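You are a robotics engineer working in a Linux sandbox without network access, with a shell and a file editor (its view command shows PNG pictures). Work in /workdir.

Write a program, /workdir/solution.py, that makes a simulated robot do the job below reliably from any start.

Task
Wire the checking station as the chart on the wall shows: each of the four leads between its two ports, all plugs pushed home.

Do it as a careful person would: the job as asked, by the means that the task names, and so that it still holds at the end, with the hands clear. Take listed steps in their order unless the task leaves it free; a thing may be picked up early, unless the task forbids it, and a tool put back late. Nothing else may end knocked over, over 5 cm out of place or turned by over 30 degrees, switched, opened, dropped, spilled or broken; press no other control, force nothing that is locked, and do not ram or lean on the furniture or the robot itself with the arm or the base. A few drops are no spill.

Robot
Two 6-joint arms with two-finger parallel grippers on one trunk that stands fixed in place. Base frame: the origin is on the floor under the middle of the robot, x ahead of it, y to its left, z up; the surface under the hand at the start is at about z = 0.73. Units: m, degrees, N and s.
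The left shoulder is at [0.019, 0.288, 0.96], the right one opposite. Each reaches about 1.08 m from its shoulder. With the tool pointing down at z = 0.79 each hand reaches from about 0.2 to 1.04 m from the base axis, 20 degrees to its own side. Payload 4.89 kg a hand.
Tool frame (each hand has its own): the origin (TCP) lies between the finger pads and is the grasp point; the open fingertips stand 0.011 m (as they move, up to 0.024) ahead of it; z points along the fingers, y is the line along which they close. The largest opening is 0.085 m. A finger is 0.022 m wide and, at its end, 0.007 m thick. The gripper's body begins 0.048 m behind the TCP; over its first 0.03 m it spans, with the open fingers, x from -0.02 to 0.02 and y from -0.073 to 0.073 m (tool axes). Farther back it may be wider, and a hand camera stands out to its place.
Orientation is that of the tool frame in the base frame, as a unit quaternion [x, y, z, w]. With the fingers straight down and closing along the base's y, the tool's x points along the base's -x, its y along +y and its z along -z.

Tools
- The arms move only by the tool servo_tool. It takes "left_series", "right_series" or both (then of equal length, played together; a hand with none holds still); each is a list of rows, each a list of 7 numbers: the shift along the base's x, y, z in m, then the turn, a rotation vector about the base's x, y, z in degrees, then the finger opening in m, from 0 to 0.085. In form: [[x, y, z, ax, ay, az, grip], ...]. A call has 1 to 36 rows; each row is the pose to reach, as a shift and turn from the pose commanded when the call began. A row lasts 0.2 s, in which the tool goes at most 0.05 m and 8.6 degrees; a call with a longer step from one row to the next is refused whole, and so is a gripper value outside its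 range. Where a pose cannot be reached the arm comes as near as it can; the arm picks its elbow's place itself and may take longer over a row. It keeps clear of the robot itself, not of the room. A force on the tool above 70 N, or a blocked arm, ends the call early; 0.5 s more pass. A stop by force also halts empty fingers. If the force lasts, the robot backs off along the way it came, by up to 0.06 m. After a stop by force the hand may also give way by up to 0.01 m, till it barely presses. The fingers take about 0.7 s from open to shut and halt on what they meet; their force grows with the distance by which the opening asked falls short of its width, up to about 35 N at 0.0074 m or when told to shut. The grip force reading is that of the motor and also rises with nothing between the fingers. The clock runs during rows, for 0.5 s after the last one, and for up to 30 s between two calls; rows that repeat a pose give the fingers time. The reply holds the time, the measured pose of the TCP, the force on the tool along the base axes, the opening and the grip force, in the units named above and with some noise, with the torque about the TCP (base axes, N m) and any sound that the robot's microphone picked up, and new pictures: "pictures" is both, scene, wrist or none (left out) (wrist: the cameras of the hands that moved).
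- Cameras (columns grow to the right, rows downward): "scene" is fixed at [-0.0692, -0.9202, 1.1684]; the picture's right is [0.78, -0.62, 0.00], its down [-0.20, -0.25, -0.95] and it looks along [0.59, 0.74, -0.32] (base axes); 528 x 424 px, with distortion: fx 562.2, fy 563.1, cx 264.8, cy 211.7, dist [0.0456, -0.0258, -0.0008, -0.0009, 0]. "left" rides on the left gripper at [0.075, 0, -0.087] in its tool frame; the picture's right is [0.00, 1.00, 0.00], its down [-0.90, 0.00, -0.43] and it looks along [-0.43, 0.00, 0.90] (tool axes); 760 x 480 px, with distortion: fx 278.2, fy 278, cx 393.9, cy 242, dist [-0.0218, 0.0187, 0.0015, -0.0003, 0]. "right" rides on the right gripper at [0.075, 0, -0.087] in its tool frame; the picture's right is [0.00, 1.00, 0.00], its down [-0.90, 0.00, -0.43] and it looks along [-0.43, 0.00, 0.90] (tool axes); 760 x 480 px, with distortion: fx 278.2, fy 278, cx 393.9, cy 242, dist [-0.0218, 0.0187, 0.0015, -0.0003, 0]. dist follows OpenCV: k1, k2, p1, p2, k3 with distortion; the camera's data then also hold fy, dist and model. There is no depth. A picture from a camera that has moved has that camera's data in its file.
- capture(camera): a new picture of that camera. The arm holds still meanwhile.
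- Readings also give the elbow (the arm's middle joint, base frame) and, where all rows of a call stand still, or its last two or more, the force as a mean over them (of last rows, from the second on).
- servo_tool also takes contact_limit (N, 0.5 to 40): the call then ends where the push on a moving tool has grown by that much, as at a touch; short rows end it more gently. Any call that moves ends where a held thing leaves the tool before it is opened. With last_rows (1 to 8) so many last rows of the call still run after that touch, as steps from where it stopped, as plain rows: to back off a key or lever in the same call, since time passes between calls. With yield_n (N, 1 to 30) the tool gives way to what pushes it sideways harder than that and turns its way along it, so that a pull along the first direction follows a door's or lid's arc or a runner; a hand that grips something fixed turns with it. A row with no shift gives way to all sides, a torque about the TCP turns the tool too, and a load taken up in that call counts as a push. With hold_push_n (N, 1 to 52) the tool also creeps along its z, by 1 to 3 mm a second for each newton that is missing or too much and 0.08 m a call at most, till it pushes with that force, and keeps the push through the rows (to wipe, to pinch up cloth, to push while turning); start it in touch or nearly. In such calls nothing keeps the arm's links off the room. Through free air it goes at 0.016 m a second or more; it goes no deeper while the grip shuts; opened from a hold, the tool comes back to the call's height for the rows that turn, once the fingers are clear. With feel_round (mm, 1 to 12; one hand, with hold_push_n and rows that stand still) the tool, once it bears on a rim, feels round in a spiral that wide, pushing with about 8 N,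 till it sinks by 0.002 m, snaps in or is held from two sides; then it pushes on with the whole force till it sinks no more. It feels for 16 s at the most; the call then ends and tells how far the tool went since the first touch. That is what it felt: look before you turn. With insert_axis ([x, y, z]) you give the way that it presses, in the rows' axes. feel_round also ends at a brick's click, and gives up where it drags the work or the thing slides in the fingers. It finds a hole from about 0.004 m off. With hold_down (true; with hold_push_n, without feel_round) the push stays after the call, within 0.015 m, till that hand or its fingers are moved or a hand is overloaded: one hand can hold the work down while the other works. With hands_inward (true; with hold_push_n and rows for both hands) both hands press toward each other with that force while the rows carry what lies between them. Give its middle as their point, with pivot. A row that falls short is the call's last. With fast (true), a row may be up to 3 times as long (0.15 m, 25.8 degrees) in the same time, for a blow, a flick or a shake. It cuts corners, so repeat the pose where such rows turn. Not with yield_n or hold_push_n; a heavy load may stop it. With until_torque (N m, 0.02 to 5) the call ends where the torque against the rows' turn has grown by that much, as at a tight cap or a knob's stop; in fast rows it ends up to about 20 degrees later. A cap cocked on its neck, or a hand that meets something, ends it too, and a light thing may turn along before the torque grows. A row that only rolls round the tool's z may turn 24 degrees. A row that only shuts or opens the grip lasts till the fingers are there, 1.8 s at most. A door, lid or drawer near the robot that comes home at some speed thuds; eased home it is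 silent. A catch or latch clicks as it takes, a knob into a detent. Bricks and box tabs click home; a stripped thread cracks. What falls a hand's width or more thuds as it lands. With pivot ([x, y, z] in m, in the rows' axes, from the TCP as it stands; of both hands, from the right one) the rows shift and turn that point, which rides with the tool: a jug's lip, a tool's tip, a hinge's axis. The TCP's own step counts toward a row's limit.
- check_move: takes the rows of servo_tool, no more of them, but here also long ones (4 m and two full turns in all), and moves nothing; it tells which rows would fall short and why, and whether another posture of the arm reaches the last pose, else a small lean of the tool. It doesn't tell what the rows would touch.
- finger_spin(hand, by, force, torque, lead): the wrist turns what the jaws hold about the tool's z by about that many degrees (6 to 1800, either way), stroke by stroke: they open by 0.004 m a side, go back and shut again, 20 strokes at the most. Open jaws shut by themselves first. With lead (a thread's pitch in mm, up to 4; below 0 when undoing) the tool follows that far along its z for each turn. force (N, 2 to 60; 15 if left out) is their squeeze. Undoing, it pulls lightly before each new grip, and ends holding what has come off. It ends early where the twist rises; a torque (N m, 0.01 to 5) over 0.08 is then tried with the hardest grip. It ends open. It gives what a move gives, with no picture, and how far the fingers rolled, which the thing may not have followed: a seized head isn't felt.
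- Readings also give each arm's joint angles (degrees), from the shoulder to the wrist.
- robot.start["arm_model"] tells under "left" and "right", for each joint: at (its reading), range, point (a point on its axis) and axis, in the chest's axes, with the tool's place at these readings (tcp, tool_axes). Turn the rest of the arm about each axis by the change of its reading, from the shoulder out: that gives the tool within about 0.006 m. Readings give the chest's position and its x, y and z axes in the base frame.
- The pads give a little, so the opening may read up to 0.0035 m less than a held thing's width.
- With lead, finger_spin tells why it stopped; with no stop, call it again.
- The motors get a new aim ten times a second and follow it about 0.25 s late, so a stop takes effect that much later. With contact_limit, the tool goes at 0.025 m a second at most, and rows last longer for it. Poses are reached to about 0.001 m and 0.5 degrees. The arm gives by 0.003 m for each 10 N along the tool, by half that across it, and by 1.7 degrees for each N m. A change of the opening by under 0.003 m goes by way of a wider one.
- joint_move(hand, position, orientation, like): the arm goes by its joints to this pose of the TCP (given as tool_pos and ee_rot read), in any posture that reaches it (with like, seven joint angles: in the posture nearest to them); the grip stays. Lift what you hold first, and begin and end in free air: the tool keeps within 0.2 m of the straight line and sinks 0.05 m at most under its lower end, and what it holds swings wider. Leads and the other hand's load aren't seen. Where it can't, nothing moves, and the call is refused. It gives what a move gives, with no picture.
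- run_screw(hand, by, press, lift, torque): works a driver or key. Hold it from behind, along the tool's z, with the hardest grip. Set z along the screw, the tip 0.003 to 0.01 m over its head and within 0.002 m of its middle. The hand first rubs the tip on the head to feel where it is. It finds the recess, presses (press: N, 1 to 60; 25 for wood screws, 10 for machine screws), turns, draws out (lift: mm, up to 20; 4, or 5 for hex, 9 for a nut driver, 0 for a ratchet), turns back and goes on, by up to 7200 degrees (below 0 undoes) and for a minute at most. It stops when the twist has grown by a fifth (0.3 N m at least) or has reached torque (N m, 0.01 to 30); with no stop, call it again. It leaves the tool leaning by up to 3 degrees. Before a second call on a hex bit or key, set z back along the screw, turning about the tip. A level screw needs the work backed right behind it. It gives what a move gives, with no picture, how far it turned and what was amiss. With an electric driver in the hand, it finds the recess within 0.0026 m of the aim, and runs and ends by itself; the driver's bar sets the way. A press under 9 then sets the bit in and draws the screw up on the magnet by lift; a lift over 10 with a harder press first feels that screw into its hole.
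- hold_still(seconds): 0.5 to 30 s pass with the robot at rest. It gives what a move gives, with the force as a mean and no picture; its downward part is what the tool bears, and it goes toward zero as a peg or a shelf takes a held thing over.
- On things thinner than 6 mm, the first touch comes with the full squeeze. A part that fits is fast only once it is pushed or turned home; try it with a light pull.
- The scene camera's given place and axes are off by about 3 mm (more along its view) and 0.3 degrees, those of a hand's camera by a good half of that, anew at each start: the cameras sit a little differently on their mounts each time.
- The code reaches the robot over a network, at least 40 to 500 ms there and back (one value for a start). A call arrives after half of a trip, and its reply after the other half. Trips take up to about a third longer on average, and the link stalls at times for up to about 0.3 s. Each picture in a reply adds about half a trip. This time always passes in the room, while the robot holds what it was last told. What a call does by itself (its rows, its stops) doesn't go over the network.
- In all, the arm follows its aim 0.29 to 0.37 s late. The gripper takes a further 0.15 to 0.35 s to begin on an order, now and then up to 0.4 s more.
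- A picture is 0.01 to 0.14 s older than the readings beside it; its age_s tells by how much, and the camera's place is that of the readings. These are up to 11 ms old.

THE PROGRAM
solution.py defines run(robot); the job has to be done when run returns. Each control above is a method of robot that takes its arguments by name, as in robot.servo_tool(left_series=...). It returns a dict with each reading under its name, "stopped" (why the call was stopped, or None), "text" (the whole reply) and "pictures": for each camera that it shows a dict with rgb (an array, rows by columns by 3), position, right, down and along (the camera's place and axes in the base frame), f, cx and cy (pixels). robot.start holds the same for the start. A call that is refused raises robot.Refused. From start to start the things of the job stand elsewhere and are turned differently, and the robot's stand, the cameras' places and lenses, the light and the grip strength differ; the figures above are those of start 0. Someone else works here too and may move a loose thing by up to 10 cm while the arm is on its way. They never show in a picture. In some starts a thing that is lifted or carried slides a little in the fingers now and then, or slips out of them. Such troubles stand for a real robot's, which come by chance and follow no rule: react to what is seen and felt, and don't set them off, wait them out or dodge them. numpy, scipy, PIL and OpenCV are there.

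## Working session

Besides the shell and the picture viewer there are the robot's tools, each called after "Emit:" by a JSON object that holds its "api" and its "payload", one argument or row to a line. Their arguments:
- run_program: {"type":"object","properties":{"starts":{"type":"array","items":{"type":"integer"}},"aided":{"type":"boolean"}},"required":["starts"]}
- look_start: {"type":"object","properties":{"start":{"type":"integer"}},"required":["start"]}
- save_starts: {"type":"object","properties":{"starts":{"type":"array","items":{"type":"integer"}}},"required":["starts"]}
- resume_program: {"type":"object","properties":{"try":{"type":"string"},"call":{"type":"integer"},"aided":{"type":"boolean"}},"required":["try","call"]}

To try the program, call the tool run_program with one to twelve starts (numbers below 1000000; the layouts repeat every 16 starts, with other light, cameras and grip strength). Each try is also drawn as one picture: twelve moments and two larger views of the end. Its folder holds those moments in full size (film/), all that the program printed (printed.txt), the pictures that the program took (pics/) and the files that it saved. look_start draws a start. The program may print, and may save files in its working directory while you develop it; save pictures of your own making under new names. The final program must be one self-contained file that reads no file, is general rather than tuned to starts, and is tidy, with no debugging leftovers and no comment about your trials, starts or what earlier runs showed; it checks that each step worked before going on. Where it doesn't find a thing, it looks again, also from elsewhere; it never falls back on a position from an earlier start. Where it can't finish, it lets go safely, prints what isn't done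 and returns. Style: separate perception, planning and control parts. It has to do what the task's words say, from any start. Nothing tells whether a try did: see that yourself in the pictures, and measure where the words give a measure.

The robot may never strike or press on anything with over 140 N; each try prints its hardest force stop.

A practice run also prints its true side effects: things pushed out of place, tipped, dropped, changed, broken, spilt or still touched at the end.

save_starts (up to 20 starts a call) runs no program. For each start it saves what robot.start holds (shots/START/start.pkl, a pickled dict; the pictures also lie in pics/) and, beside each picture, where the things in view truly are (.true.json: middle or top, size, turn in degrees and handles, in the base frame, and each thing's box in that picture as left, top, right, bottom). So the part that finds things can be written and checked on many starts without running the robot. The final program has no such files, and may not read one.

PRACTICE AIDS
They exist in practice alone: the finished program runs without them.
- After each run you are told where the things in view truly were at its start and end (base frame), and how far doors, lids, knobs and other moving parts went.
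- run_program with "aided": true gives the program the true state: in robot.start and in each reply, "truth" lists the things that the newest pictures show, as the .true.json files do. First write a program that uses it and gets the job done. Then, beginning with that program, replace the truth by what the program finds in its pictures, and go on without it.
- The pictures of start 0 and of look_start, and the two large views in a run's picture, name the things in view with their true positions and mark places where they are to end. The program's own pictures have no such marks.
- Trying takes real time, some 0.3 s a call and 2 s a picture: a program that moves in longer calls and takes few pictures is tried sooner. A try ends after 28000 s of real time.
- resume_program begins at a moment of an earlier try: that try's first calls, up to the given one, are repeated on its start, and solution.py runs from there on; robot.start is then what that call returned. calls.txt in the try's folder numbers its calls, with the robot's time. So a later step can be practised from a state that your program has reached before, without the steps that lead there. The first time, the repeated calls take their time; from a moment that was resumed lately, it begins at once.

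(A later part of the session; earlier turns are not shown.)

```bash
cd /workdir && cat src/a_model.py src/b_perception.py
```

```text
"""Wire the checking station: plug each of the four leads into the two ports that the chart names.

Lengths are in metres and angles in degrees. Unless said otherwise, places are given in the station's
frame: its origin lies on the bench under the count button's port, x points into the devices' fronts,
y along the row to the left and z up. A pose is an array (x, y, z, yaw, lean, roll).
"""
from collections import namedtuple
from functools import lru_cache

import cv2
import numpy as np
from scipy import ndimage
from scipy.optimize import least_squares
from scipy.spatial.transform import Rotation

# ======================================================================================================
# The equipment
# ======================================================================================================

HANDS = ("left", "right")

# The chart on the wall: each lead with its two ports, the left one first.
CHART = {
    "red": ("light panel POWER", "power unit LIGHT"),
    "blue": ("power unit VACUUM", "thread vacuum POWER"),
    "white": ("power unit COUNTER", "piece counter POWER"),
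    "black": ("piece counter BUTTON", "count button OUT"),
}
LEAD_OF = {port: lead for lead, ports in CHART.items() for port in ports}

# Where along the row each port is looked for; its place is then measured.
PORT_ALONG = {
    "count button OUT": 0.0, "piece counter BUTTON": 0.102, "piece counter POWER": 0.157,
    "thread vacuum POWER": 0.268, "power unit COUNTER": 0.379, "power unit VACUUM": 0.433,
    "power unit LIGHT": 0.487, "light panel POWER": 0.588,
}
PORT_HEIGHT = 0.042
BUTTON_CAP = np.array([0.036, 0.0, 0.085])

# Boxes (x0, x1, y0, y1, z0, z1) round the devices.
DEVICES = np.array([
    [0.0, 0.072, -0.037, 0.037, 0.0, 0.071],    # count button
    [0.016, 0.056, -0.02, 0.02, 0.0, 0.094],    # its cap
    [0.0, 0.082, 0.071, 0.188, 0.0, 0.121],     # piece counter
    [0.0, 0.102, 0.219, 0.317, 0.0, 0.071],     # thread vacuum
    [0.007, 0.095, 0.224, 0.312, 0.0, 0.175],   # its drum
    [0.008, 0.066, 0.254, 0.282, 0.0, 0.218],   # its nozzle
    [0.0, 0.092, 0.349, 0.517, 0.0, 0.072],     # power unit
    [0.0, 0.122, 0.549, 0.707, 0.0, 0.073],     # light panel
])
WALL = np.array([0.228, 1.0, -2.0, 2.0, -1.0, 2.0])
BENCH = (-0.297, 0.17, -0.28, 0.94)             # x0, x1, y0, y1

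# A plug: its body's width and height, its pin's length, and half the width and height of its hole.
PlugKind = namedtuple("PlugKind", "width height pin hole")
KIND = {
    "red": PlugKind(0.013, 0.013, 0.0095, (0.0033, 0.0033)),
    "blue": PlugKind(0.013, 0.013, 0.0095, (0.0033, 0.0033)),
    "white": PlugKind(0.017, 0.011, 0.009, (0.0067, 0.003)),
    "black": PlugKind(0.013, 0.013, 0.014, (0.0023, 0.0023)),
}
HALF_BODY = 0.014      # from the middle of a plug's body to either end of it
SLEEVE_END = 0.024     # from that middle back to where the cable leaves the sleeve
CABLE_LENGTH = 0.335

# The hand's camera in the tool frame, and the angle between its view and the fingers.
CAMERA_PLACE = np.array([0.075, 0.0, -0.087])
CAMERA_PITCH = 25.5
TOOL_DOWN = np.diag([-1.0, 1.0, -1.0])


def heading(yaw):
    """The level unit vector at this yaw."""
    angle = np.radians(yaw)
    return np.stack([np.cos(angle), np.sin(angle), np.zeros_like(angle)], axis=-1)


def yaw_of(vector):
    return np.degrees(np.arctan2(vector[..., 1], vector[..., 0]))


def wrapped(angle):
    return (angle + 180.0) % 360.0 - 180.0


def attitude(pose):
    """Axes of a thing that is yawed, rolled about its heading and leant so that its nose rises."""
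    pose = np.asarray(pose, float)
    angles = np.stack([pose[..., 3], pose[..., 5], -pose[..., 4]], axis=-1)
    return Rotation.from_euler("ZXY", angles, degrees=True).as_matrix()


def pose_from(position, axes):
    yaw, roll, dip = Rotation.from_matrix(axes).as_euler("ZXY", degrees=True)
    return np.array([*position, yaw, -dip, roll])


def tool_axes(pose):
    """With all angles zero the fingers point down and the camera is on the robot's side of them."""
    return attitude(pose) @ TOOL_DOWN


def shifted(pose, by):
    return np.concatenate([pose[:3] + by, pose[3:]])


class Frame:
    """An upright frame within the robot's base frame."""

    def __init__(self, origin=(0.0, 0.0, 0.0), yaw=0.0):
        self.origin = np.array(origin, float)
        self.axes = Rotation.from_euler("z", yaw, degrees=True).as_matrix()

    def local(self, points):
        return (np.asarray(points, float) - self.origin) @ self.axes

    def base(self, points):
        return np.asarray(points, float) @ self.axes.T + self.origin


# ======================================================================================================
# Perception
# ======================================================================================================

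class View:
    """A picture with its camera's place in a frame, corrected by the mount error (shift, rotation vector)."""

    def __init__(self, picture, frame, mount=np.zeros(6)):
        self.picture = picture
        self.rgb = np.asarray(picture["rgb"])
        u, _, vt = np.linalg.svd(np.array([picture["right"], picture["down"], picture["along"]], float))
        axes = u @ vt
        self.position = frame.local(picture["position"] + mount[:3] @ axes)
        self.axes = Rotation.from_rotvec(mount[3:], degrees=True).as_matrix() @ axes @ frame.axes
        self.focal = np.array([picture["f"], picture.get("fy", picture["f"])], float)
        self.centre = np.array([picture["cx"], picture["cy"]], float)
        self.dist = np.array(picture.get("dist", np.zeros(5)), float)

    def project(self, points):
        """Pixels (column, row) of points; far outside the picture for those behind the camera."""
        seen = (np.asarray(points, float) - self.position) @ self.axes.T
        depth = np.maximum(seen[..., 2], 1e-6)
        x, y = np.clip(seen[..., 0] / depth, -3, 3), np.clip(seen[..., 1] / depth, -3, 3)
        k1, k2, p1, p2, k3 = self.dist
        r2 = x * x + y * y
        gain = 1 + r2 * (k1 + r2 * (k2 + r2 * k3))
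        bent = np.stack([x * gain + 2 * p1 * x * y + p2 * (r2 + 2 * x * x),
                         y * gain + 2 * p2 * x * y + p1 * (r2 + 2 * y * y)], axis=-1)
        return np.where(((seen[..., 2] > 0.01) & (r2 < 4))[..., None], bent * self.focal + self.centre, -1e3)

    def on_level(self, pixel, height):
        """The point at this height that a pixel shows."""
        matrix = np.array([[self.focal[0], 0, self.centre[0]], [0, self.focal[1], self.centre[1]], [0, 0, 1]])
        x, y = cv2.undistortPoints(np.array(pixel, float).reshape(1, 1, 2), matrix, self.dist)[0, 0]
        ray = np.array([x, y, 1.0]) @ self.axes
        return self.position + ray * (height - self.position[2]) / ray[2]

    def sample(self, pixels):
        pixels = pixels.astype(np.float32)
        return cv2.remap(self.rgb, pixels[..., 0], pixels[..., 1], cv2.INTER_CUBIC).astype(np.float32)

    def shows(self, pixels):
        """Which pixels lie in the picture and clear of the hand's own fingers (opened by 0.035 at most)."""
        height, width = self.rgb.shape[:2]
        u, v = pixels[..., 0], pixels[..., 1]
        x, y = (u - self.centre[0]) / self.focal[0], (v - self.centre[1]) / self.focal[1]
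        fingers = (y > 0.04) & (np.abs(x) < np.maximum(0.29, 0.29 + 1.6 * (y - 0.17)))
        return (u > 2) & (v > 2) & (u < width - 3) & (v < height - 3) & ~fingers


def box_corners(box):
    return np.array([[x, y, z] for x in box[0:2] for y in box[2:4] for z in box[4:6]])


def ramp(value, low, high):
    return np.clip((value - low) / (high - low), 0.0, 1.0)


def find_button(view, height):
    """The middle of the count button's green cap, known by the yellow box round it; None if it is not seen."""
    hue, saturation, value = cv2.split(cv2.cvtColor(cv2.GaussianBlur(view.rgb, (0, 0), 1), cv2.COLOR_RGB2HSV))
    green = (hue >= 45) & (hue <= 85) & (saturation > 100) & (value > 25)
    yellow = (hue >= 17) & (hue <= 35) & (saturation > 150) & (value > 40)
    count, _, stats, centres = cv2.connectedComponentsWithStats(green.astype(np.uint8))
    for blob in sorted(range(1, count), key=lambda k: -stats[k, 4]):
        left, top, width, rows, area = stats[blob]
        around = yellow[max(top - rows, 0):top + 2 * rows, max(left - width, 0):left + 2 * width]
        rim = np.array([[left - 2, top + rows + 2], [left + width + 2, top + rows + 2]], float)
        if area > 60 and around.sum() > area and view.shows(rim).all():
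            return view.on_level(centres[blob], height)
    return None


def find_hole(view, guess, lead, reach):
    """The pixel of a port's dark hole within reach of the guess, on the plane of the fronts; else None."""
    step, half_rows, half_columns = 0.00025, 38, 46
    count = int(reach / step) + half_columns
    z, y = np.mgrid[-count:count + 1, -count:count + 1] * step
    pixels = view.project(guess + np.stack([np.zeros_like(y), y, z], axis=-1))
    sight = guess - view.position
    if not view.shows(pixels[count, count]) or sight[0] < 0.45 * np.linalg.norm(sight):
        return None
    z, y = np.mgrid[-half_rows:half_rows + 1, -half_columns:half_columns + 1] * step
    half_width, half_height = KIND[lead].hole
    if half_width == half_height:
        plate = np.hypot(y, z) > half_width
    else:
        plate = (np.abs(y) > half_width) | (np.abs(z) > half_height)
    template = cv2.GaussianBlur(plate.astype(np.float32), (0, 0), 2.5)
    match = cv2.matchTemplate(view.sample(pixels).mean(axis=2), template, cv2.TM_CCOEFF_NORMED)
    row, column = np.unravel_index(match.argmax(), match.shape)
    if match[row, column] < 0.85 or not (0 < row < match.shape[0] - 1 and 0 < column < match.shape[1] - 1):
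        return None

    def peak(before, at, after):
        return 0.5 * (before - after) / (before - 2 * at + after)

    offset = [0.0, column + peak(*match[row, column - 1:column + 2]) + half_columns - count,
              row + peak(*match[row - 1:row + 2, column]) + half_rows - count]
    return view.project(guess + np.array(offset) * step)


Sighting = namedtuple("Sighting", "hand picture port pixel")


def fit_ports(sightings, frame):
    """The ports' places and both cameras' mount errors that explain the sightings best.

    The ports share one line, given by its shift and yaw within the frame. Returns the station's frame,
    the ports in it, the mount errors and each sighting's miss in pixels.
    """
    names = list(PORT_ALONG)
    along = np.array([PORT_ALONG[name] for name in names])
    spread = np.concatenate([np.tile([2.5, 2.5, 2.5, 0.25, 0.25, 0.25], 2), [30, 30, 10, 3], np.full(len(names), 5)])

    def unpack(x):
        mounts = {hand: x[6 * k:6 * k + 6] * [1e-3, 1e-3, 1e-3, 1, 1, 1] for k, hand in enumerate(HANDS)}
        station = Frame(frame.base(x[12:15] * 1e-3), yaw_of(frame.axes[:, 0]) + x[15])
        ports = {name: np.array([0.0, y, PORT_HEIGHT]) for name, y in zip(names, along + x[16:] * 1e-3)}
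        return station, ports, mounts

    def misses(x):
        station, ports, mounts = unpack(x)
        views = {id(s.picture): s for s in sightings}
        views = {key: View(s.picture, station, mounts[s.hand]) for key, s in views.items()}
        return np.array([views[id(s.picture)].project(ports[s.port]) - s.pixel for s in sightings])

    best = least_squares(lambda x: np.concatenate([misses(x).ravel() / 0.25, x / spread]),
                         np.zeros(len(spread)), loss="soft_l1", f_scale=2.0).x
    return (*unpack(best), np.linalg.norm(misses(best), axis=1))


def colour_likeness(rgb):
    """How much each pixel looks like each lead (0 to 1), given colours in which the background is 1."""
    red, green, blue = np.moveaxis(rgb.astype(np.float32), -1, 0)
    brightest, darkest = np.max([red, green, blue], axis=0), np.min([red, green, blue], axis=0)
    return {
        "red": ramp((red - np.maximum(green, blue)) / (brightest + 0.3), 0.08, 0.36),
        "blue": ramp((blue - red) / (brightest + 0.3), 0.08, 0.36),
        "white": ramp(darkest, 1.04, 1.2),
        "black": ramp(1 - brightest - 1.5 * (brightest - darkest - 0.05).clip(0), 0.3, 0.66),
    }


@lru_cache
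def plug_outline(lead):
    """Points round a plug's top face, body and sleeve, about the body's middle with x toward the pin."""
    half = np.array([HALF_BODY, KIND[lead].width / 2, KIND[lead].height / 2])
    signs = box_corners([-1, 1, -1, 1, -1, 1])
    rounding = 0.0015
    body = np.vstack([signs * (half - rounding * (1 - axis)) for axis in np.eye(3)])
    top = signs[signs[:, 2] > 0] * (half - [rounding, rounding, 0.0])
    angles = np.linspace(0, 2 * np.pi, 8, endpoint=False)
    sleeve = np.vstack([np.stack([np.full(8, x), radius * np.cos(angles), radius * np.sin(angles)], axis=1)
                        for x, radius in ((-HALF_BODY, 0.0042), (-SLEEVE_END, 0.003))])
    return top, body, sleeve


Plug = namedtuple("Plug", "lead pose quality cable map")


class BenchMap:
    """A picture laid out on the bench's plane, with how much each cell looks like each lead (0 to 1)."""

    LEVEL = 0.003

    def __init__(self, view, fixtures, bounds=BENCH, cell=0.001):
        self.view, self.cell = view, cell
        self.corner = np.array([bounds[0], bounds[2]])
        x, y = np.meshgrid(np.arange(bounds[0], bounds[1], cell), np.arange(bounds[2], bounds[3], cell),
                           indexing="ij")
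        pixels = view.project(np.stack([x, y, np.full_like(x, self.LEVEL)], axis=-1))
        hidden = np.zeros(x.shape, np.uint8)
        for box in fixtures:
            self.fill(hidden, box_corners(box + [-0.001, 0.002, -0.002, 0.002, 0.0, 0.002]))
        on_bench = (x >= BENCH[0]) & (x <= BENCH[1]) & (y >= BENCH[2]) & (y <= BENCH[3])
        self.seen = view.shows(pixels) & on_bench & (hidden == 0)
        self.likeness = {lead: np.zeros(x.shape, np.float32) for lead in CHART}
        if self.seen.mean() > 0.05:
            rgb = view.sample(pixels)
            rgb = cv2.GaussianBlur(rgb / np.median(rgb[self.seen], axis=0), (0, 0), 0.0006 / cell)
            rough = colour_likeness(rgb / self.brightness(rgb, self.seen))
            dark = np.max([rough["red"], rough["blue"], rough["black"]], axis=0) > 0.4
            bare = self.seen & (ndimage.distance_transform_edt(~(dark & self.seen)) * cell > 0.007)
            likeness = colour_likeness(rgb / self.brightness(rgb, bare if bare.any() else self.seen))
            self.likeness = {lead: layer * self.seen for lead, layer in likeness.items()}
        self.occupied = np.max(list(self.likeness.values()), axis=0)
        self.votes = {lead: (2 * layer - 1 + 0.7 * (self.occupied - layer)) * self.seen
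                      for lead, layer in self.likeness.items()}

    def brightness(self, rgb, bare):
        """The bare bench's brightness round each cell, which follows the shadows on it."""
        skip = int(round(0.003 / self.cell))
        nearest = ndimage.distance_transform_edt(~bare[::skip, ::skip], return_distances=False, return_indices=True)
        grey = np.clip(rgb[::skip, ::skip].mean(axis=2)[tuple(nearest)] * 128, 1, 255).astype(np.uint8)
        return cv2.resize(cv2.medianBlur(grey, 19).astype(np.float32) / 128, bare.shape[::-1])[..., None]

    def cells(self, points):
        """The cells (row, column, unrounded) in which points appear, whatever their height."""
        points, eye = np.asarray(points, float), self.view.position
        stretch = (eye[2] - self.LEVEL) / np.maximum(eye[2] - points[..., 2:], 0.01)
        return (eye[:2] + (points[..., :2] - eye[:2]) * stretch - self.corner) / self.cell

    def fill(self, canvas, points, origin=(0, 0)):
        outline = cv2.convexHull(np.round((self.cells(points) - origin)[:, ::-1] * 16).astype(np.int32))
        cv2.fillConvexPoly(canvas, outline, 255, cv2.LINE_AA, 4)

    def read(self, layer, places):
        """A layer's values at places (x, y) on the bench."""
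        cells = (np.asarray(places)[..., :2] - self.corner) / self.cell
        return ndimage.map_coordinates(layer, np.moveaxis(cells, -1, 0), order=1, output=np.float32)

    def overlap(self, lead, pose):
        """How well a plug at this pose covers the cells of its colour, from -1 to 1."""
        size = int(0.09 / self.cell)
        origin = np.round(self.cells(pose[:3])).astype(int) - size // 2
        vote = cv2.getRectSubPix(self.votes[lead], (size, size), tuple((origin + (size - 1) / 2)[::-1]))
        top, whole = np.zeros((2, size, size), np.uint8)
        axes = attitude(pose)
        for canvas, points in zip((top, whole, whole), plug_outline(lead)):
            self.fill(canvas, pose[:3] + points @ axes.T, origin)
        if lead == "white":     # its shaded sides need not be any brighter than the bench
            return ((top * np.minimum(vote, 0)).sum() + (whole * np.maximum(vote, 0)).sum()) / max(whole.sum(), 1)
        return (whole * vote).sum() / max(whole.sum(), 1)

    def fit_plug(self, lead, pose):
        """The pose near this one at which a lying plug fits best, and its overlap."""
        best = self.overlap(lead, pose)
        for shift, turn in ((0.003, 12.0), (0.0015, 6.0), (0.0006, 2.5), (0.0003, 1.0)):
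            for _ in range(6):
                steps = [[*(heading(pose[3] + side) * shift), 0, 0, 0] for side in (0, 90, 180, 270)]
                trials = pose + np.array(steps + [[0, 0, 0, turn, 0, 0], [0, 0, 0, -turn, 0, 0]])
                scores = [self.overlap(lead, trial) for trial in trials]
                if max(scores) <= best:
                    break
                best, pose = max(scores), trials[int(np.argmax(scores))]
        return pose, best

    def trace(self, lead, pose):
        """Points 0.004 apart along the cable from a plug's sleeve on, as far as it can be followed."""
        step, turns = 0.004, np.array([-24.0, -12.0, -5.0, 0.0, 5.0, 12.0, 24.0])
        layer = np.maximum(self.likeness[lead], 0.3 * self.occupied)
        paths = (pose[:3] - heading(pose[3]) * SLEEVE_END)[None, None, :2]
        yaws, scores = np.array([pose[3] + 180.0]), np.zeros(1)
        for _ in range(int(CABLE_LENGTH / step)):
            parent = np.repeat(np.arange(len(yaws)), len(turns))
            turn = np.tile(turns, len(yaws))
            yaws = yaws[parent] + turn
            ends = paths[parent, -1] + heading(yaws)[:, :2] * step
            flank = heading(yaws + 90)[:, :2] * 0.0012
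            gain = np.mean([self.read(layer, ends + side * flank) for side in (-1, 0, 1)], axis=0)
            scores = scores[parent] + gain - (turn / 45) ** 2
            order = np.argsort(-scores)
            _, first = np.unique(np.round(np.column_stack([ends / 0.001, yaws / 10])[order]), axis=0,
                                 return_index=True)
            keep = order[np.sort(first)[:60]]
            paths = np.concatenate([paths[parent[keep]], ends[keep, None]], axis=1)
            yaws, scores = yaws[keep], scores[keep]
        found = np.flatnonzero(self.read(self.likeness[lead], paths[0]) > 0.3)
        gaps = np.flatnonzero(np.diff(np.concatenate([[0], found, [10 ** 6]])) > 7)
        return paths[0, :found[gaps[0] - 1] + 1 if gaps[0] else 1]

    def plugs(self, lead, tries=5):
        """The plugs of this lead that lie in view, the surest first."""
        solid = cv2.blur(self.votes[lead], (int(0.011 / self.cell),) * 2)
        rows, columns = np.indices(solid.shape, sparse=True)
        found = []
        for _ in range(tries):
            row, column = np.unravel_index(solid.argmax(), solid.shape)
            if solid[row, column] < 0.3:
                break
            height = KIND[lead].height / 2
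            place = np.array([*(self.corner + np.array([row, column]) * self.cell), self.LEVEL])
            place += (self.view.position - place) * (height - self.LEVEL) / (self.view.position[2] - self.LEVEL)
            starts = [np.array([*(place + heading(yaw) * slide), yaw, 0, 0])
                      for yaw in np.arange(0.0, 180.0, 20.0) for slide in (-0.007, 0.0, 0.007)]
            pose, _ = self.fit_plug(lead, max(starts, key=lambda start: self.overlap(lead, start)))
            ways = [self.fit_plug(lead, pose + [0, 0, 0, turn, 0, 0]) for turn in (0, 180)]
            ways = [Plug(lead, pose, quality, self.trace(lead, pose), self) for pose, quality in ways]
            plug = max(ways, key=lambda way: way.quality + 0.03 * min(len(way.cable), 20))
            apart = all(np.linalg.norm(plug.pose[:2] - other.pose[:2]) > 0.012 for other in found)
            if plug.quality > 0.35 and len(plug.cable) > 3 and apart:
                found.append(plug)
            for middle in ((row, column), self.cells(plug.pose[:3])):
                solid[np.hypot(rows - middle[0], columns - middle[1]) < 0.018 / self.cell] = -1
        return sorted(found, key=lambda plug: -plug.quality)
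```

```bash
cd /workdir && cat src/c_planning.py
```

```text
# ======================================================================================================
# Planning
# ======================================================================================================

LEAN = 25.0            # a hand that holds a plug leans back by this much, to clear the tall devices
FINGER_REACH = 0.024   # how far the nearly shut fingers reach past the TCP
FINGER_HALF = 0.011    # half a finger's width
GRIP_AHEAD = 0.009     # how far ahead of the TCP the middle of a gripped plug's body lies
TRAVEL_HEIGHT = 0.088  # a TCP this high carries fingers and plug over the seated plugs and their cables
HIGH = 0.295           # a TCP this high is over everything on the bench
NARROW = 0.02          # the fingers' opening on the way and round a cable


def touch_height(lean):
    """The TCP's height at which the fingertips just clear the bench."""
    return FINGER_REACH * np.cos(np.radians(lean)) + FINGER_HALF * abs(np.sin(np.radians(lean))) + 0.0002


def at_height(pose, height):
    return np.array([pose[0], pose[1], height, *pose[3:]])


def grasp_pose(plug_pose):
    x, y, _ = plug_pose[:3] - heading(plug_pose[3]) * GRIP_AHEAD
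    return np.array([x, y, touch_height(LEAN), wrapped(plug_pose[3]), LEAN, 0.0])


def plugging_pose(port, lead, gap, held=None):
    """The hand's pose that puts a held plug's body this far before the port.

    held is the plug's place relative to the TCP (ahead, above) and how much its nose has risen.
    """
    ahead, above, rise = held or (GRIP_AHEAD, KIND[lead].height / 2 - touch_height(LEAN), 0.0)
    offset = attitude([0, 0, 0, 0, -rise, 0]) @ [ahead, 0.0, above]
    return np.array([*(port - [HALF_BODY + gap, 0.0, 0.0] - offset), 0.0, LEAN - rise, 0.0])


def viewing_pose(target, distance, bearing, elevation, roll=0.0):
    """The hand's pose that points its camera at the target."""
    sight = attitude([0, 0, 0, bearing, -elevation, 0])
    axes = sight @ attitude([0, 0, 0, 0, 0, roll]) @ attitude([0, 0, 0, 0, 90 - CAMERA_PITCH, 0])
    return pose_from(target - sight[:, 0] * distance - axes @ TOOL_DOWN @ CAMERA_PLACE, axes)


def lookout_pose(along, out=-0.085):
    """A pose from which the camera sees the bench from its edge to the devices."""
    return np.array([out, along, HIGH, 0.0, -7.0, 0.0])


def between(waypoints, shift=0.02, turn=7.0):
    """Poses along straight legs through the waypoints, the first one left out."""
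    poses = []
    for start, end in zip(waypoints, waypoints[1:]):
        leg = end - start
        count = int(np.ceil(max(np.linalg.norm(leg[:3]) / shift, np.abs(leg[3:]).sum() / turn, 1)))
        poses += [start + leg * k / count for k in range(1, count + 1)]
    return np.array(poses)


@lru_cache
def hand_shape(opening):
    """Points on the outside of the hand and its camera in the tool frame."""
    half = opening / 2
    z, half_x, half_y = np.array([
        (-0.09, 0.02, 0.064), (-0.065, 0.02, 0.066), (-0.048, 0.02, half + 0.045), (-0.024, 0.018, half + 0.033),
        (-0.01, 0.012, half + 0.016), (0.01, FINGER_HALF, half + 0.014), (FINGER_REACH, FINGER_HALF, half + 0.007),
    ]).T
    rim = [(x, y) for x in (-1, 1) for y in np.linspace(-1, 1, 9)] + [(0, -1), (0, 1)]
    points = [(x * np.interp(level, z, half_x), y * np.interp(level, z, half_y), level)
              for level in np.linspace(z[0], z[-1], 16) for x, y in rim]
    points += [(0.04 * np.cos(angle), 0.04 * np.sin(angle), level)
               for level in np.linspace(-0.2, -0.088, 7) for angle in np.linspace(0, 2 * np.pi, 16, endpoint=False)]
    for x0, x1 in ((-0.06, -0.04), (0.062, 0.096)):     # the block on one side, the camera on the other
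        points += [(x, y, level) for x in (x0, x1) for y in (-0.018, 0, 0.018) for level in (-0.115, -0.097, -0.079)]
    return np.array(points)


def distance_to(boxes, points):
    points = points[..., None, :]
    outside = np.maximum(np.maximum(boxes[:, 0::2] - points, points - boxes[:, 1::2]), 0.0)
    return np.sqrt((outside ** 2).sum(axis=-1).min(axis=-1))


class Arm:
    """One arm's kinematics in a frame, from the robot's own model of it."""

    def __init__(self, model, reading, frame):
        chest = np.array(reading["chest axes"], float) @ frame.axes
        origin = frame.local(reading["chest position"])
        joints = [k for k, axis in enumerate(model["axis"]) if any(axis)]
        self.axes = np.array(model["axis"], float)[joints] @ chest
        self.axes /= np.linalg.norm(self.axes, axis=1, keepdims=True)
        self.points = np.array(model["point"], float)[joints] @ chest + origin
        self.rest = np.radians(np.array(model["at"], float)[joints])
        self.limits = np.radians(np.array(model["range"], float)[joints])
        self.tcp = np.array(model["tcp"], float) @ chest + origin
        self.tool = (np.array(model["tool_axes"], float) @ chest).T

    def chain(self, angles):
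        """For rows of joint angles: the TCP, the tool's axes, and each joint's point and axis."""
        turn, shift = np.tile(np.eye(3), (len(angles), 1, 1)), np.zeros((len(angles), 3))
        points, axes = [], []
        for k in range(len(self.axes)):
            axes.append(turn @ self.axes[k])
            points.append(turn @ self.points[k] + shift)
            joint = Rotation.from_rotvec(axes[-1] * (angles[:, k:k + 1] - self.rest[k])).as_matrix()
            turn = joint @ turn
            shift = np.einsum("nij,nj->ni", joint, shift - points[-1]) + points[-1]
        return turn @ self.tcp + shift, turn @ self.tool, np.stack(points, axis=1), np.stack(axes, axis=1)

    def solve(self, poses):
        """Joint angles for the poses in the arm's present kind of posture, and which poses they reach."""
        goal = tool_axes(poses)
        angles = np.tile(self.rest, (len(poses), 1))
        angles[:, -1] += np.radians(poses[:, 3]) * np.sign(self.axes[-1, 2])
        for _ in range(25):
            tcp, tool, points, axes = self.chain(angles)
            error = np.hstack([poses[:, :3] - tcp,
                               0.3 * Rotation.from_matrix(goal @ tool.transpose(0, 2, 1)).as_rotvec()])
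            miss = np.linalg.norm(error, axis=1)
            if miss.max() < 3e-4:
                break
            jacobian = np.concatenate([np.cross(axes, tcp[:, None] - points), 0.3 * axes], axis=2)
            normal = jacobian @ jacobian.transpose(0, 2, 1) + 2e-4 * np.eye(6)
            step = np.linalg.solve(normal, jacobian @ error[..., None])[..., 0]
            angles += step / np.maximum(np.abs(step).max(axis=1, keepdims=True) / 0.35, 1.0)
        spare = np.radians([3, 3, 2, 3, 3, 4])
        within = (angles > self.limits[:, 0] + spare) & (angles < self.limits[:, 1] - spare)
        bent = (angles[:, 2] > np.radians(18)) & (np.abs(np.sin(angles[:, 4])) > 0.25)
        return angles, (miss < 1e-3) & within.all(axis=1) & bent

    def balls(self, angles):
        """Middles and radii of balls that cover the forearm and the wrist."""
        tcp, tool, points, _ = self.chain(angles)
        elbow, first, second, third = points[:, 2], points[:, 3], points[:, 4], tcp - 0.242 * tool[:, :, 2]
        middles = [first, second, third, (first + second) / 2, (second + third) / 2]
        middles += [first + (elbow - first) * part for part in (0.15, 0.3, 0.5)]
        return np.stack(middles, axis=1), np.array([0.062, 0.062, 0.062, 0.045, 0.045, 0.05, 0.05, 0.05])


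Pick = namedtuple("Pick", "hand plug port opening cost")
Tow = namedtuple("Tow", "hand lead pinch goal cost")


class Planner:
    """Knows what stands on the bench, and chooses what to do next and by which way."""

    def __init__(self, arms, ports):
        self.arms, self.ports = arms, ports
        self.seated = set()

    def fixtures(self):
        """Boxes round the devices and the seated plugs."""
        plugs = []
        for port in self.seated:
            y, z = self.ports[port][1:]
            half = KIND[LEAD_OF[port]].width / 2
            plugs.append([-HALF_BODY - SLEEVE_END, 0.0, y - half, y + half, z - 0.0065, z + 0.0065])
        return np.vstack([DEVICES, *plugs])

    def hand_clearance(self, poses, opening):
        """For each pose, the hand's distance from the fixtures and the wall (0 where it is in the bench)."""
        points = poses[:, None, :3] + hand_shape(round(opening, 3)) @ tool_axes(poses).transpose(0, 2, 1)
        clearance = distance_to(np.vstack([self.fixtures(), WALL]), points).min(axis=1)
        return np.where(points[..., 2].min(axis=1) < -0.002, 0.0, clearance)

    def reaches(self, hand, poses):
        """Which poses the arm reaches with its forearm and wrist clear of everything."""
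        angles, reached = self.arms[hand].solve(poses)
        middles, radii = self.arms[hand].balls(angles)
        clearance = np.minimum(distance_to(np.vstack([DEVICES, WALL]), middles), middles[..., 2] - 0.05) - radii
        return reached & (clearance.min(axis=1) > 0.006)

    def passable(self, hand, waypoints, opening, margin=0.004):
        poses = between(waypoints)
        return self.hand_clearance(poses, opening).min() >= margin and self.reaches(hand, poses).all()

    def route(self, hand, start, goal, opening, heights=(0.0, 0.13, 0.2, HIGH)):
        """Waypoints from the start to the goal that touch nothing, the lowest and most direct; else None."""
        ends = sorted((goal + [0, 0, 0, turn, 0, 0] for turn in (-360, 0, 360)), key=lambda end: abs(end[3] - start[3]))
        ends = [end for end in ends if abs(end[3]) < 270 and self.reaches(hand, end[None])[0]]
        margin = min(0.012, 0.9 * self.hand_clearance(np.array([start, goal]), opening).min())
        for end in ends:
            for height in heights:
                up, over = at_height(start, max(start[2], height)), at_height(end, max(end[2], height))
                middle = (up + over) / 2
                for vias in ([], *([np.array([x, *middle[1:]])] for x in (-0.11, -0.06, -0.16)),
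                             *([np.array([x, *up[1:]]), np.array([x, *over[1:]])] for x in (-0.11, -0.16)),
                             [np.array([*middle[:4], 0.0, 0.0])]):
                    waypoints = [start, up, *vias, over, end]
                    waypoints = [start] + [b for a, b in zip(waypoints, waypoints[1:]) if np.abs(b - a).max() > 1e-9]
                    if len(waypoints) == 1 or self.passable(hand, waypoints, opening, margin):
                        return waypoints[1:] or [end]
        return None

    def hands_for(self, along):
        """Both hands, first the one on whose side this place along the row lies."""
        return sorted(HANDS, key=lambda hand: abs(self.arms[hand].points[0, 1] - along))

    @staticmethod
    def clutter(bench, layer, place, yaw, along, across):
        """The share of the most covered spot in two strips on both sides of a place on the bench."""
        a, b = np.meshgrid(np.arange(along[0], along[1], 0.0015), np.arange(across[0], across[1], 0.0015))
        worst = 0.0
        for side in (-1, 1):
            spots = place[:2] + a[..., None] * heading(yaw)[:2] + side * b[..., None] * heading(yaw + 90)[:2]
            worst = max(worst, np.sort(bench.read(layer, spots).ravel())[-12:].mean())
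        return worst

    def opening_for(self, plug):
        """The widest opening at which the fingers come down beside the plug on nothing; else None."""
        outline = np.zeros(plug.map.seen.shape, np.uint8)
        for points in plug_outline(plug.lead)[1:]:
            plug.map.fill(outline, plug.pose[:3] + points @ attitude(plug.pose).T)
        own = cv2.dilate(outline, cv2.getStructuringElement(cv2.MORPH_ELLIPSE, (2 * int(0.004 / plug.map.cell) + 1,) * 2))
        others = np.max([layer for lead, layer in plug.map.likeness.items() if lead != plug.lead], axis=0)
        layer = np.where(own > 0, others * (outline > 0), plug.map.occupied)
        grasp, half = grasp_pose(plug.pose), KIND[plug.lead].width / 2
        for play in (0.006, 0.004):
            opening = 2 * (half + play)
            fits = self.hand_clearance(np.array([grasp, at_height(grasp, 0.05), at_height(grasp, TRAVEL_HEIGHT)]), opening)
            clutter = self.clutter(plug.map, layer, plug.pose, plug.pose[3], (-0.016, 0.011), (0.0, half + play + 0.009))
            if fits.min() > 0.004 and clutter < 0.55:
                return opening
        return None

    def carrier(self, plug_pose, lead, port, opening):
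        """The hand that can take a plug from this pose to the port; else None."""
        grasp = grasp_pose(plug_pose)
        above, gap = at_height(grasp, TRAVEL_HEIGHT), KIND[lead].pin + 0.012
        front, home = plugging_pose(self.ports[port], lead, gap), plugging_pose(self.ports[port], lead, 0.0)
        for hand in self.hands_for((plug_pose[1] + self.ports[port][1]) / 2):
            for turn in (0.0, -360.0 * np.sign(grasp[3])):
                there = np.array([grasp, above]) + [0, 0, 0, turn, 0, 0]
                if (self.reaches(hand, np.vstack([there, front, home])).all()
                        and self.route(hand, there[1], at_height(front, TRAVEL_HEIGHT), opening, (0.0, 0.13))):
                    return hand
        return None

    def assign(self, plugs):
        """Each loose plug with its port: of a lead's two plugs, the left one goes to the left port."""
        pairs = []
        for lead, ports in CHART.items():
            free = [port for port in ports if port not in self.seated]
            found = sorted((plug for plug in plugs if plug.lead == lead), key=lambda plug: -plug.pose[1])
            if len(found) == 1 and len(free) == 2:
                free = free[:1] if found[0].pose[1] > found[0].cable[-1][1] else free[1:]
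            pairs += zip(found, free)
        return pairs

    def pick(self, plug, port, pairs):
        """How to plug this plug in, with a cost that puts first what other cables would soon cover."""
        opening = self.opening_for(plug)
        hand = opening and self.carrier(plug.pose, plug.lead, port, opening)
        if not hand:
            return None
        cost = -plug.pose[0] + max(0.0, -0.05 - plug.pose[1], plug.pose[1] - 0.65)
        for other, _ in pairs:
            if other.lead == plug.lead and other is not plug:
                cost += 3 * max(0.0, np.linalg.norm(other.pose[:2] - self.ports[port][:2]) - 0.33)
        if any(LEAD_OF[seated] == plug.lead for seated in self.seated):
            cost -= 0.1
        return Pick(hand, plug, port, opening, cost)

    def pinches(self, plug, anchor):
        """Places on the plug's cable where the fingers can pinch it: (length of cable up to there, pose)."""
        cable, bench = plug.cable, plug.map
        found = []
        for k in range(4, len(cable) - 4, 2):
            length = k * 0.004
            chord, before, after = cable[k + 3] - cable[k - 3], cable[k] - cable[k - 3], cable[k + 3] - cable[k]
            if (anchor is not None and CABLE_LENGTH - length < 0.14) or abs(wrapped(yaw_of(after) - yaw_of(before))) > 35:
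                continue
            yaw = yaw_of(chord)
            others = np.max([layer for lead, layer in bench.likeness.items() if lead != plug.lead], axis=0)
            if (self.clutter(bench, bench.occupied, cable[k], yaw, (-0.014, 0.014), (0.008, 0.02)) < 0.6
                    and self.clutter(bench, others, cable[k], yaw, (-0.014, 0.014), (0.0, 0.008)) < 0.6):
                found += [(length, np.array([*cable[k], touch_height(0.0), wrapped(yaw + turn), 0.0, 0.0]))
                          for turn in (0, 180)]
        if not found:
            return []
        clear = self.hand_clearance(np.array([pose for _, pose in found]), NARROW) > 0.004
        return [pinch for pinch, free in zip(found, clear) if free]

    @staticmethod
    def trailed(plug_pose, length, goal):
        """Where a plug comes to lie when its cable, pinched this far from it, is drawn to the goal."""
        sleeve = plug_pose[:2] - heading(plug_pose[3])[:2] * SLEEVE_END
        line = sleeve - goal[:2]
        drawn = np.linalg.norm(line) - 0.95 * length
        if drawn <= 0:
            return plug_pose, 0.0
        askew = np.radians(wrapped(plug_pose[3] - yaw_of(line)))
        yaw = yaw_of(line) + np.degrees(2 * np.arctan(np.tan(askew / 2) * np.exp(-drawn / 0.035)))
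        x, y = sleeve - line / np.linalg.norm(line) * drawn + heading(yaw)[:2] * SLEEVE_END
        return np.array([x, y, plug_pose[2], wrapped(yaw), 0.0, 0.0]), drawn

    def awkwardness(self, plug, poses):
        """For each pose that the plug might come to, how far it would be from lying handy (0 is best)."""
        others = np.max([layer for lead, layer in plug.map.likeness.items() if lead != plug.lead], axis=0)
        room = ndimage.distance_transform_edt(others < 0.6) * plug.map.cell
        grasps = np.array([grasp_pose(pose) for pose in poses])
        reached = np.any([self.reaches(hand, grasps) for hand in HANDS], axis=0)
        tips = poses[:, :3] + heading(poses[:, 3]) * 0.03
        return (1.0 - ramp(self.hand_clearance(grasps, 0.025), 0.0, 0.03)
                + 0.5 - 0.5 * ramp(distance_to(DEVICES, tips), 0.0, 0.05)
                + 0.7 - 0.7 * ramp(plug.map.read(room, poses), 0.015, 0.045)
                + 2.0 * ramp(-poses[:, 0], -BENCH[0] - 0.06, -BENCH[0] - 0.02) + 1.0 * ~reached)

    def tow(self, plug, pairs, tried):
        """How to draw an awkward plug by its cable to where it can be gripped; else None."""
        anchor = next((self.ports[port][:2] - [0.04, 0] for port in self.seated if LEAD_OF[port] == plug.lead), None)
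        partner = next((other for other, _ in pairs if other.lead == plug.lead and other is not plug), None)
        pinches = self.pinches(plug, anchor)
        lengths = sorted({length for length, _ in pinches})
        lengths = [lengths[k] for k in np.unique(np.linspace(0, len(lengths) - 1, 8).astype(int))] if lengths else []
        options = []
        for length in lengths:
            place = next(pose for at, pose in pinches if at == length)
            for way in np.arange(0.0, 360.0, 22.5):
                for distance in (0.04, 0.07, 0.1, 0.14, 0.18):
                    goal = place[:3] + heading(way) * distance
                    pose, drawn = self.trailed(plug.pose, length, goal)
                    slack = np.inf if anchor is None else CABLE_LENGTH - length - np.linalg.norm(goal[:2] - anchor)
                    on_bench = BENCH[0] + 0.02 < goal[0] < -0.06 and BENCH[2] + 0.08 < goal[1] < BENCH[3] - 0.08
                    if on_bench and drawn > 0.025 and slack > 0.025:
                        options.append((length, goal, pose, distance))
        if not options:
            return None
        costs = self.awkwardness(plug, np.array([pose for _, _, pose, _ in options]))
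        costs += np.array([1.5 * length + 1.5 * distance for length, _, _, distance in options])
        costs += [sum(0.5 for old in tried if np.linalg.norm(old[:2] - goal[:2]) < 0.03) for _, goal, _, _ in options]
        if partner:
            poses = [self.trailed(partner.pose, CABLE_LENGTH - length, goal)[0] for length, goal, _, _ in options]
            costs += 0.6 * self.awkwardness(partner, np.array(poses))
        for k in np.argsort(costs)[:60]:
            length, goal, pose, _ = options[k]
            for hand in self.hands_for(goal[1]):
                for pinch in sorted((p for at, p in pinches if at == length), key=lambda p: abs(p[3])):
                    tangent = plug.cable[round(length / 0.004) - 3] - plug.cable[round(length / 0.004) + 3]
                    turn = wrapped(yaw_of(pose[:2] - goal[:2]) - yaw_of(tangent)) * (1 - ramp(length, 0.05, 0.11))
                    end = np.array([*goal, pinch[3] + turn, 0.0, 0.0])
                    waypoints = [at_height(pinch, TRAVEL_HEIGHT), pinch, shifted(pinch, [0, 0, 0.015]),
                                 shifted(end, [0, 0, 0.015]), end, at_height(end, TRAVEL_HEIGHT)]
                    if self.passable(hand, waypoints, NARROW):
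                        return Tow(hand, plug.lead, pinch, end, costs[k])
        return None

    def next_step(self, plugs, tried):
        """A Pick or a Tow, or None. Plugs too near the devices are drawn out before others cover them."""
        pairs = self.assign(plugs)
        picks = [self.pick(plug, port, pairs) for plug, port in pairs]
        awkward = sorted((plug for (plug, _), pick in zip(pairs, picks) if not pick), key=lambda plug: -plug.pose[0])
        cornered = [plug for plug in awkward if self.hand_clearance(grasp_pose(plug.pose)[None], 0.021)[0] <= 0.004]
        picks = [pick for pick in picks if pick]
        for plug in cornered if picks else awkward:
            tow = self.tow(plug, pairs, tried)
            if tow:
                return tow
        return min(picks, key=lambda pick: pick.cost, default=None)
```

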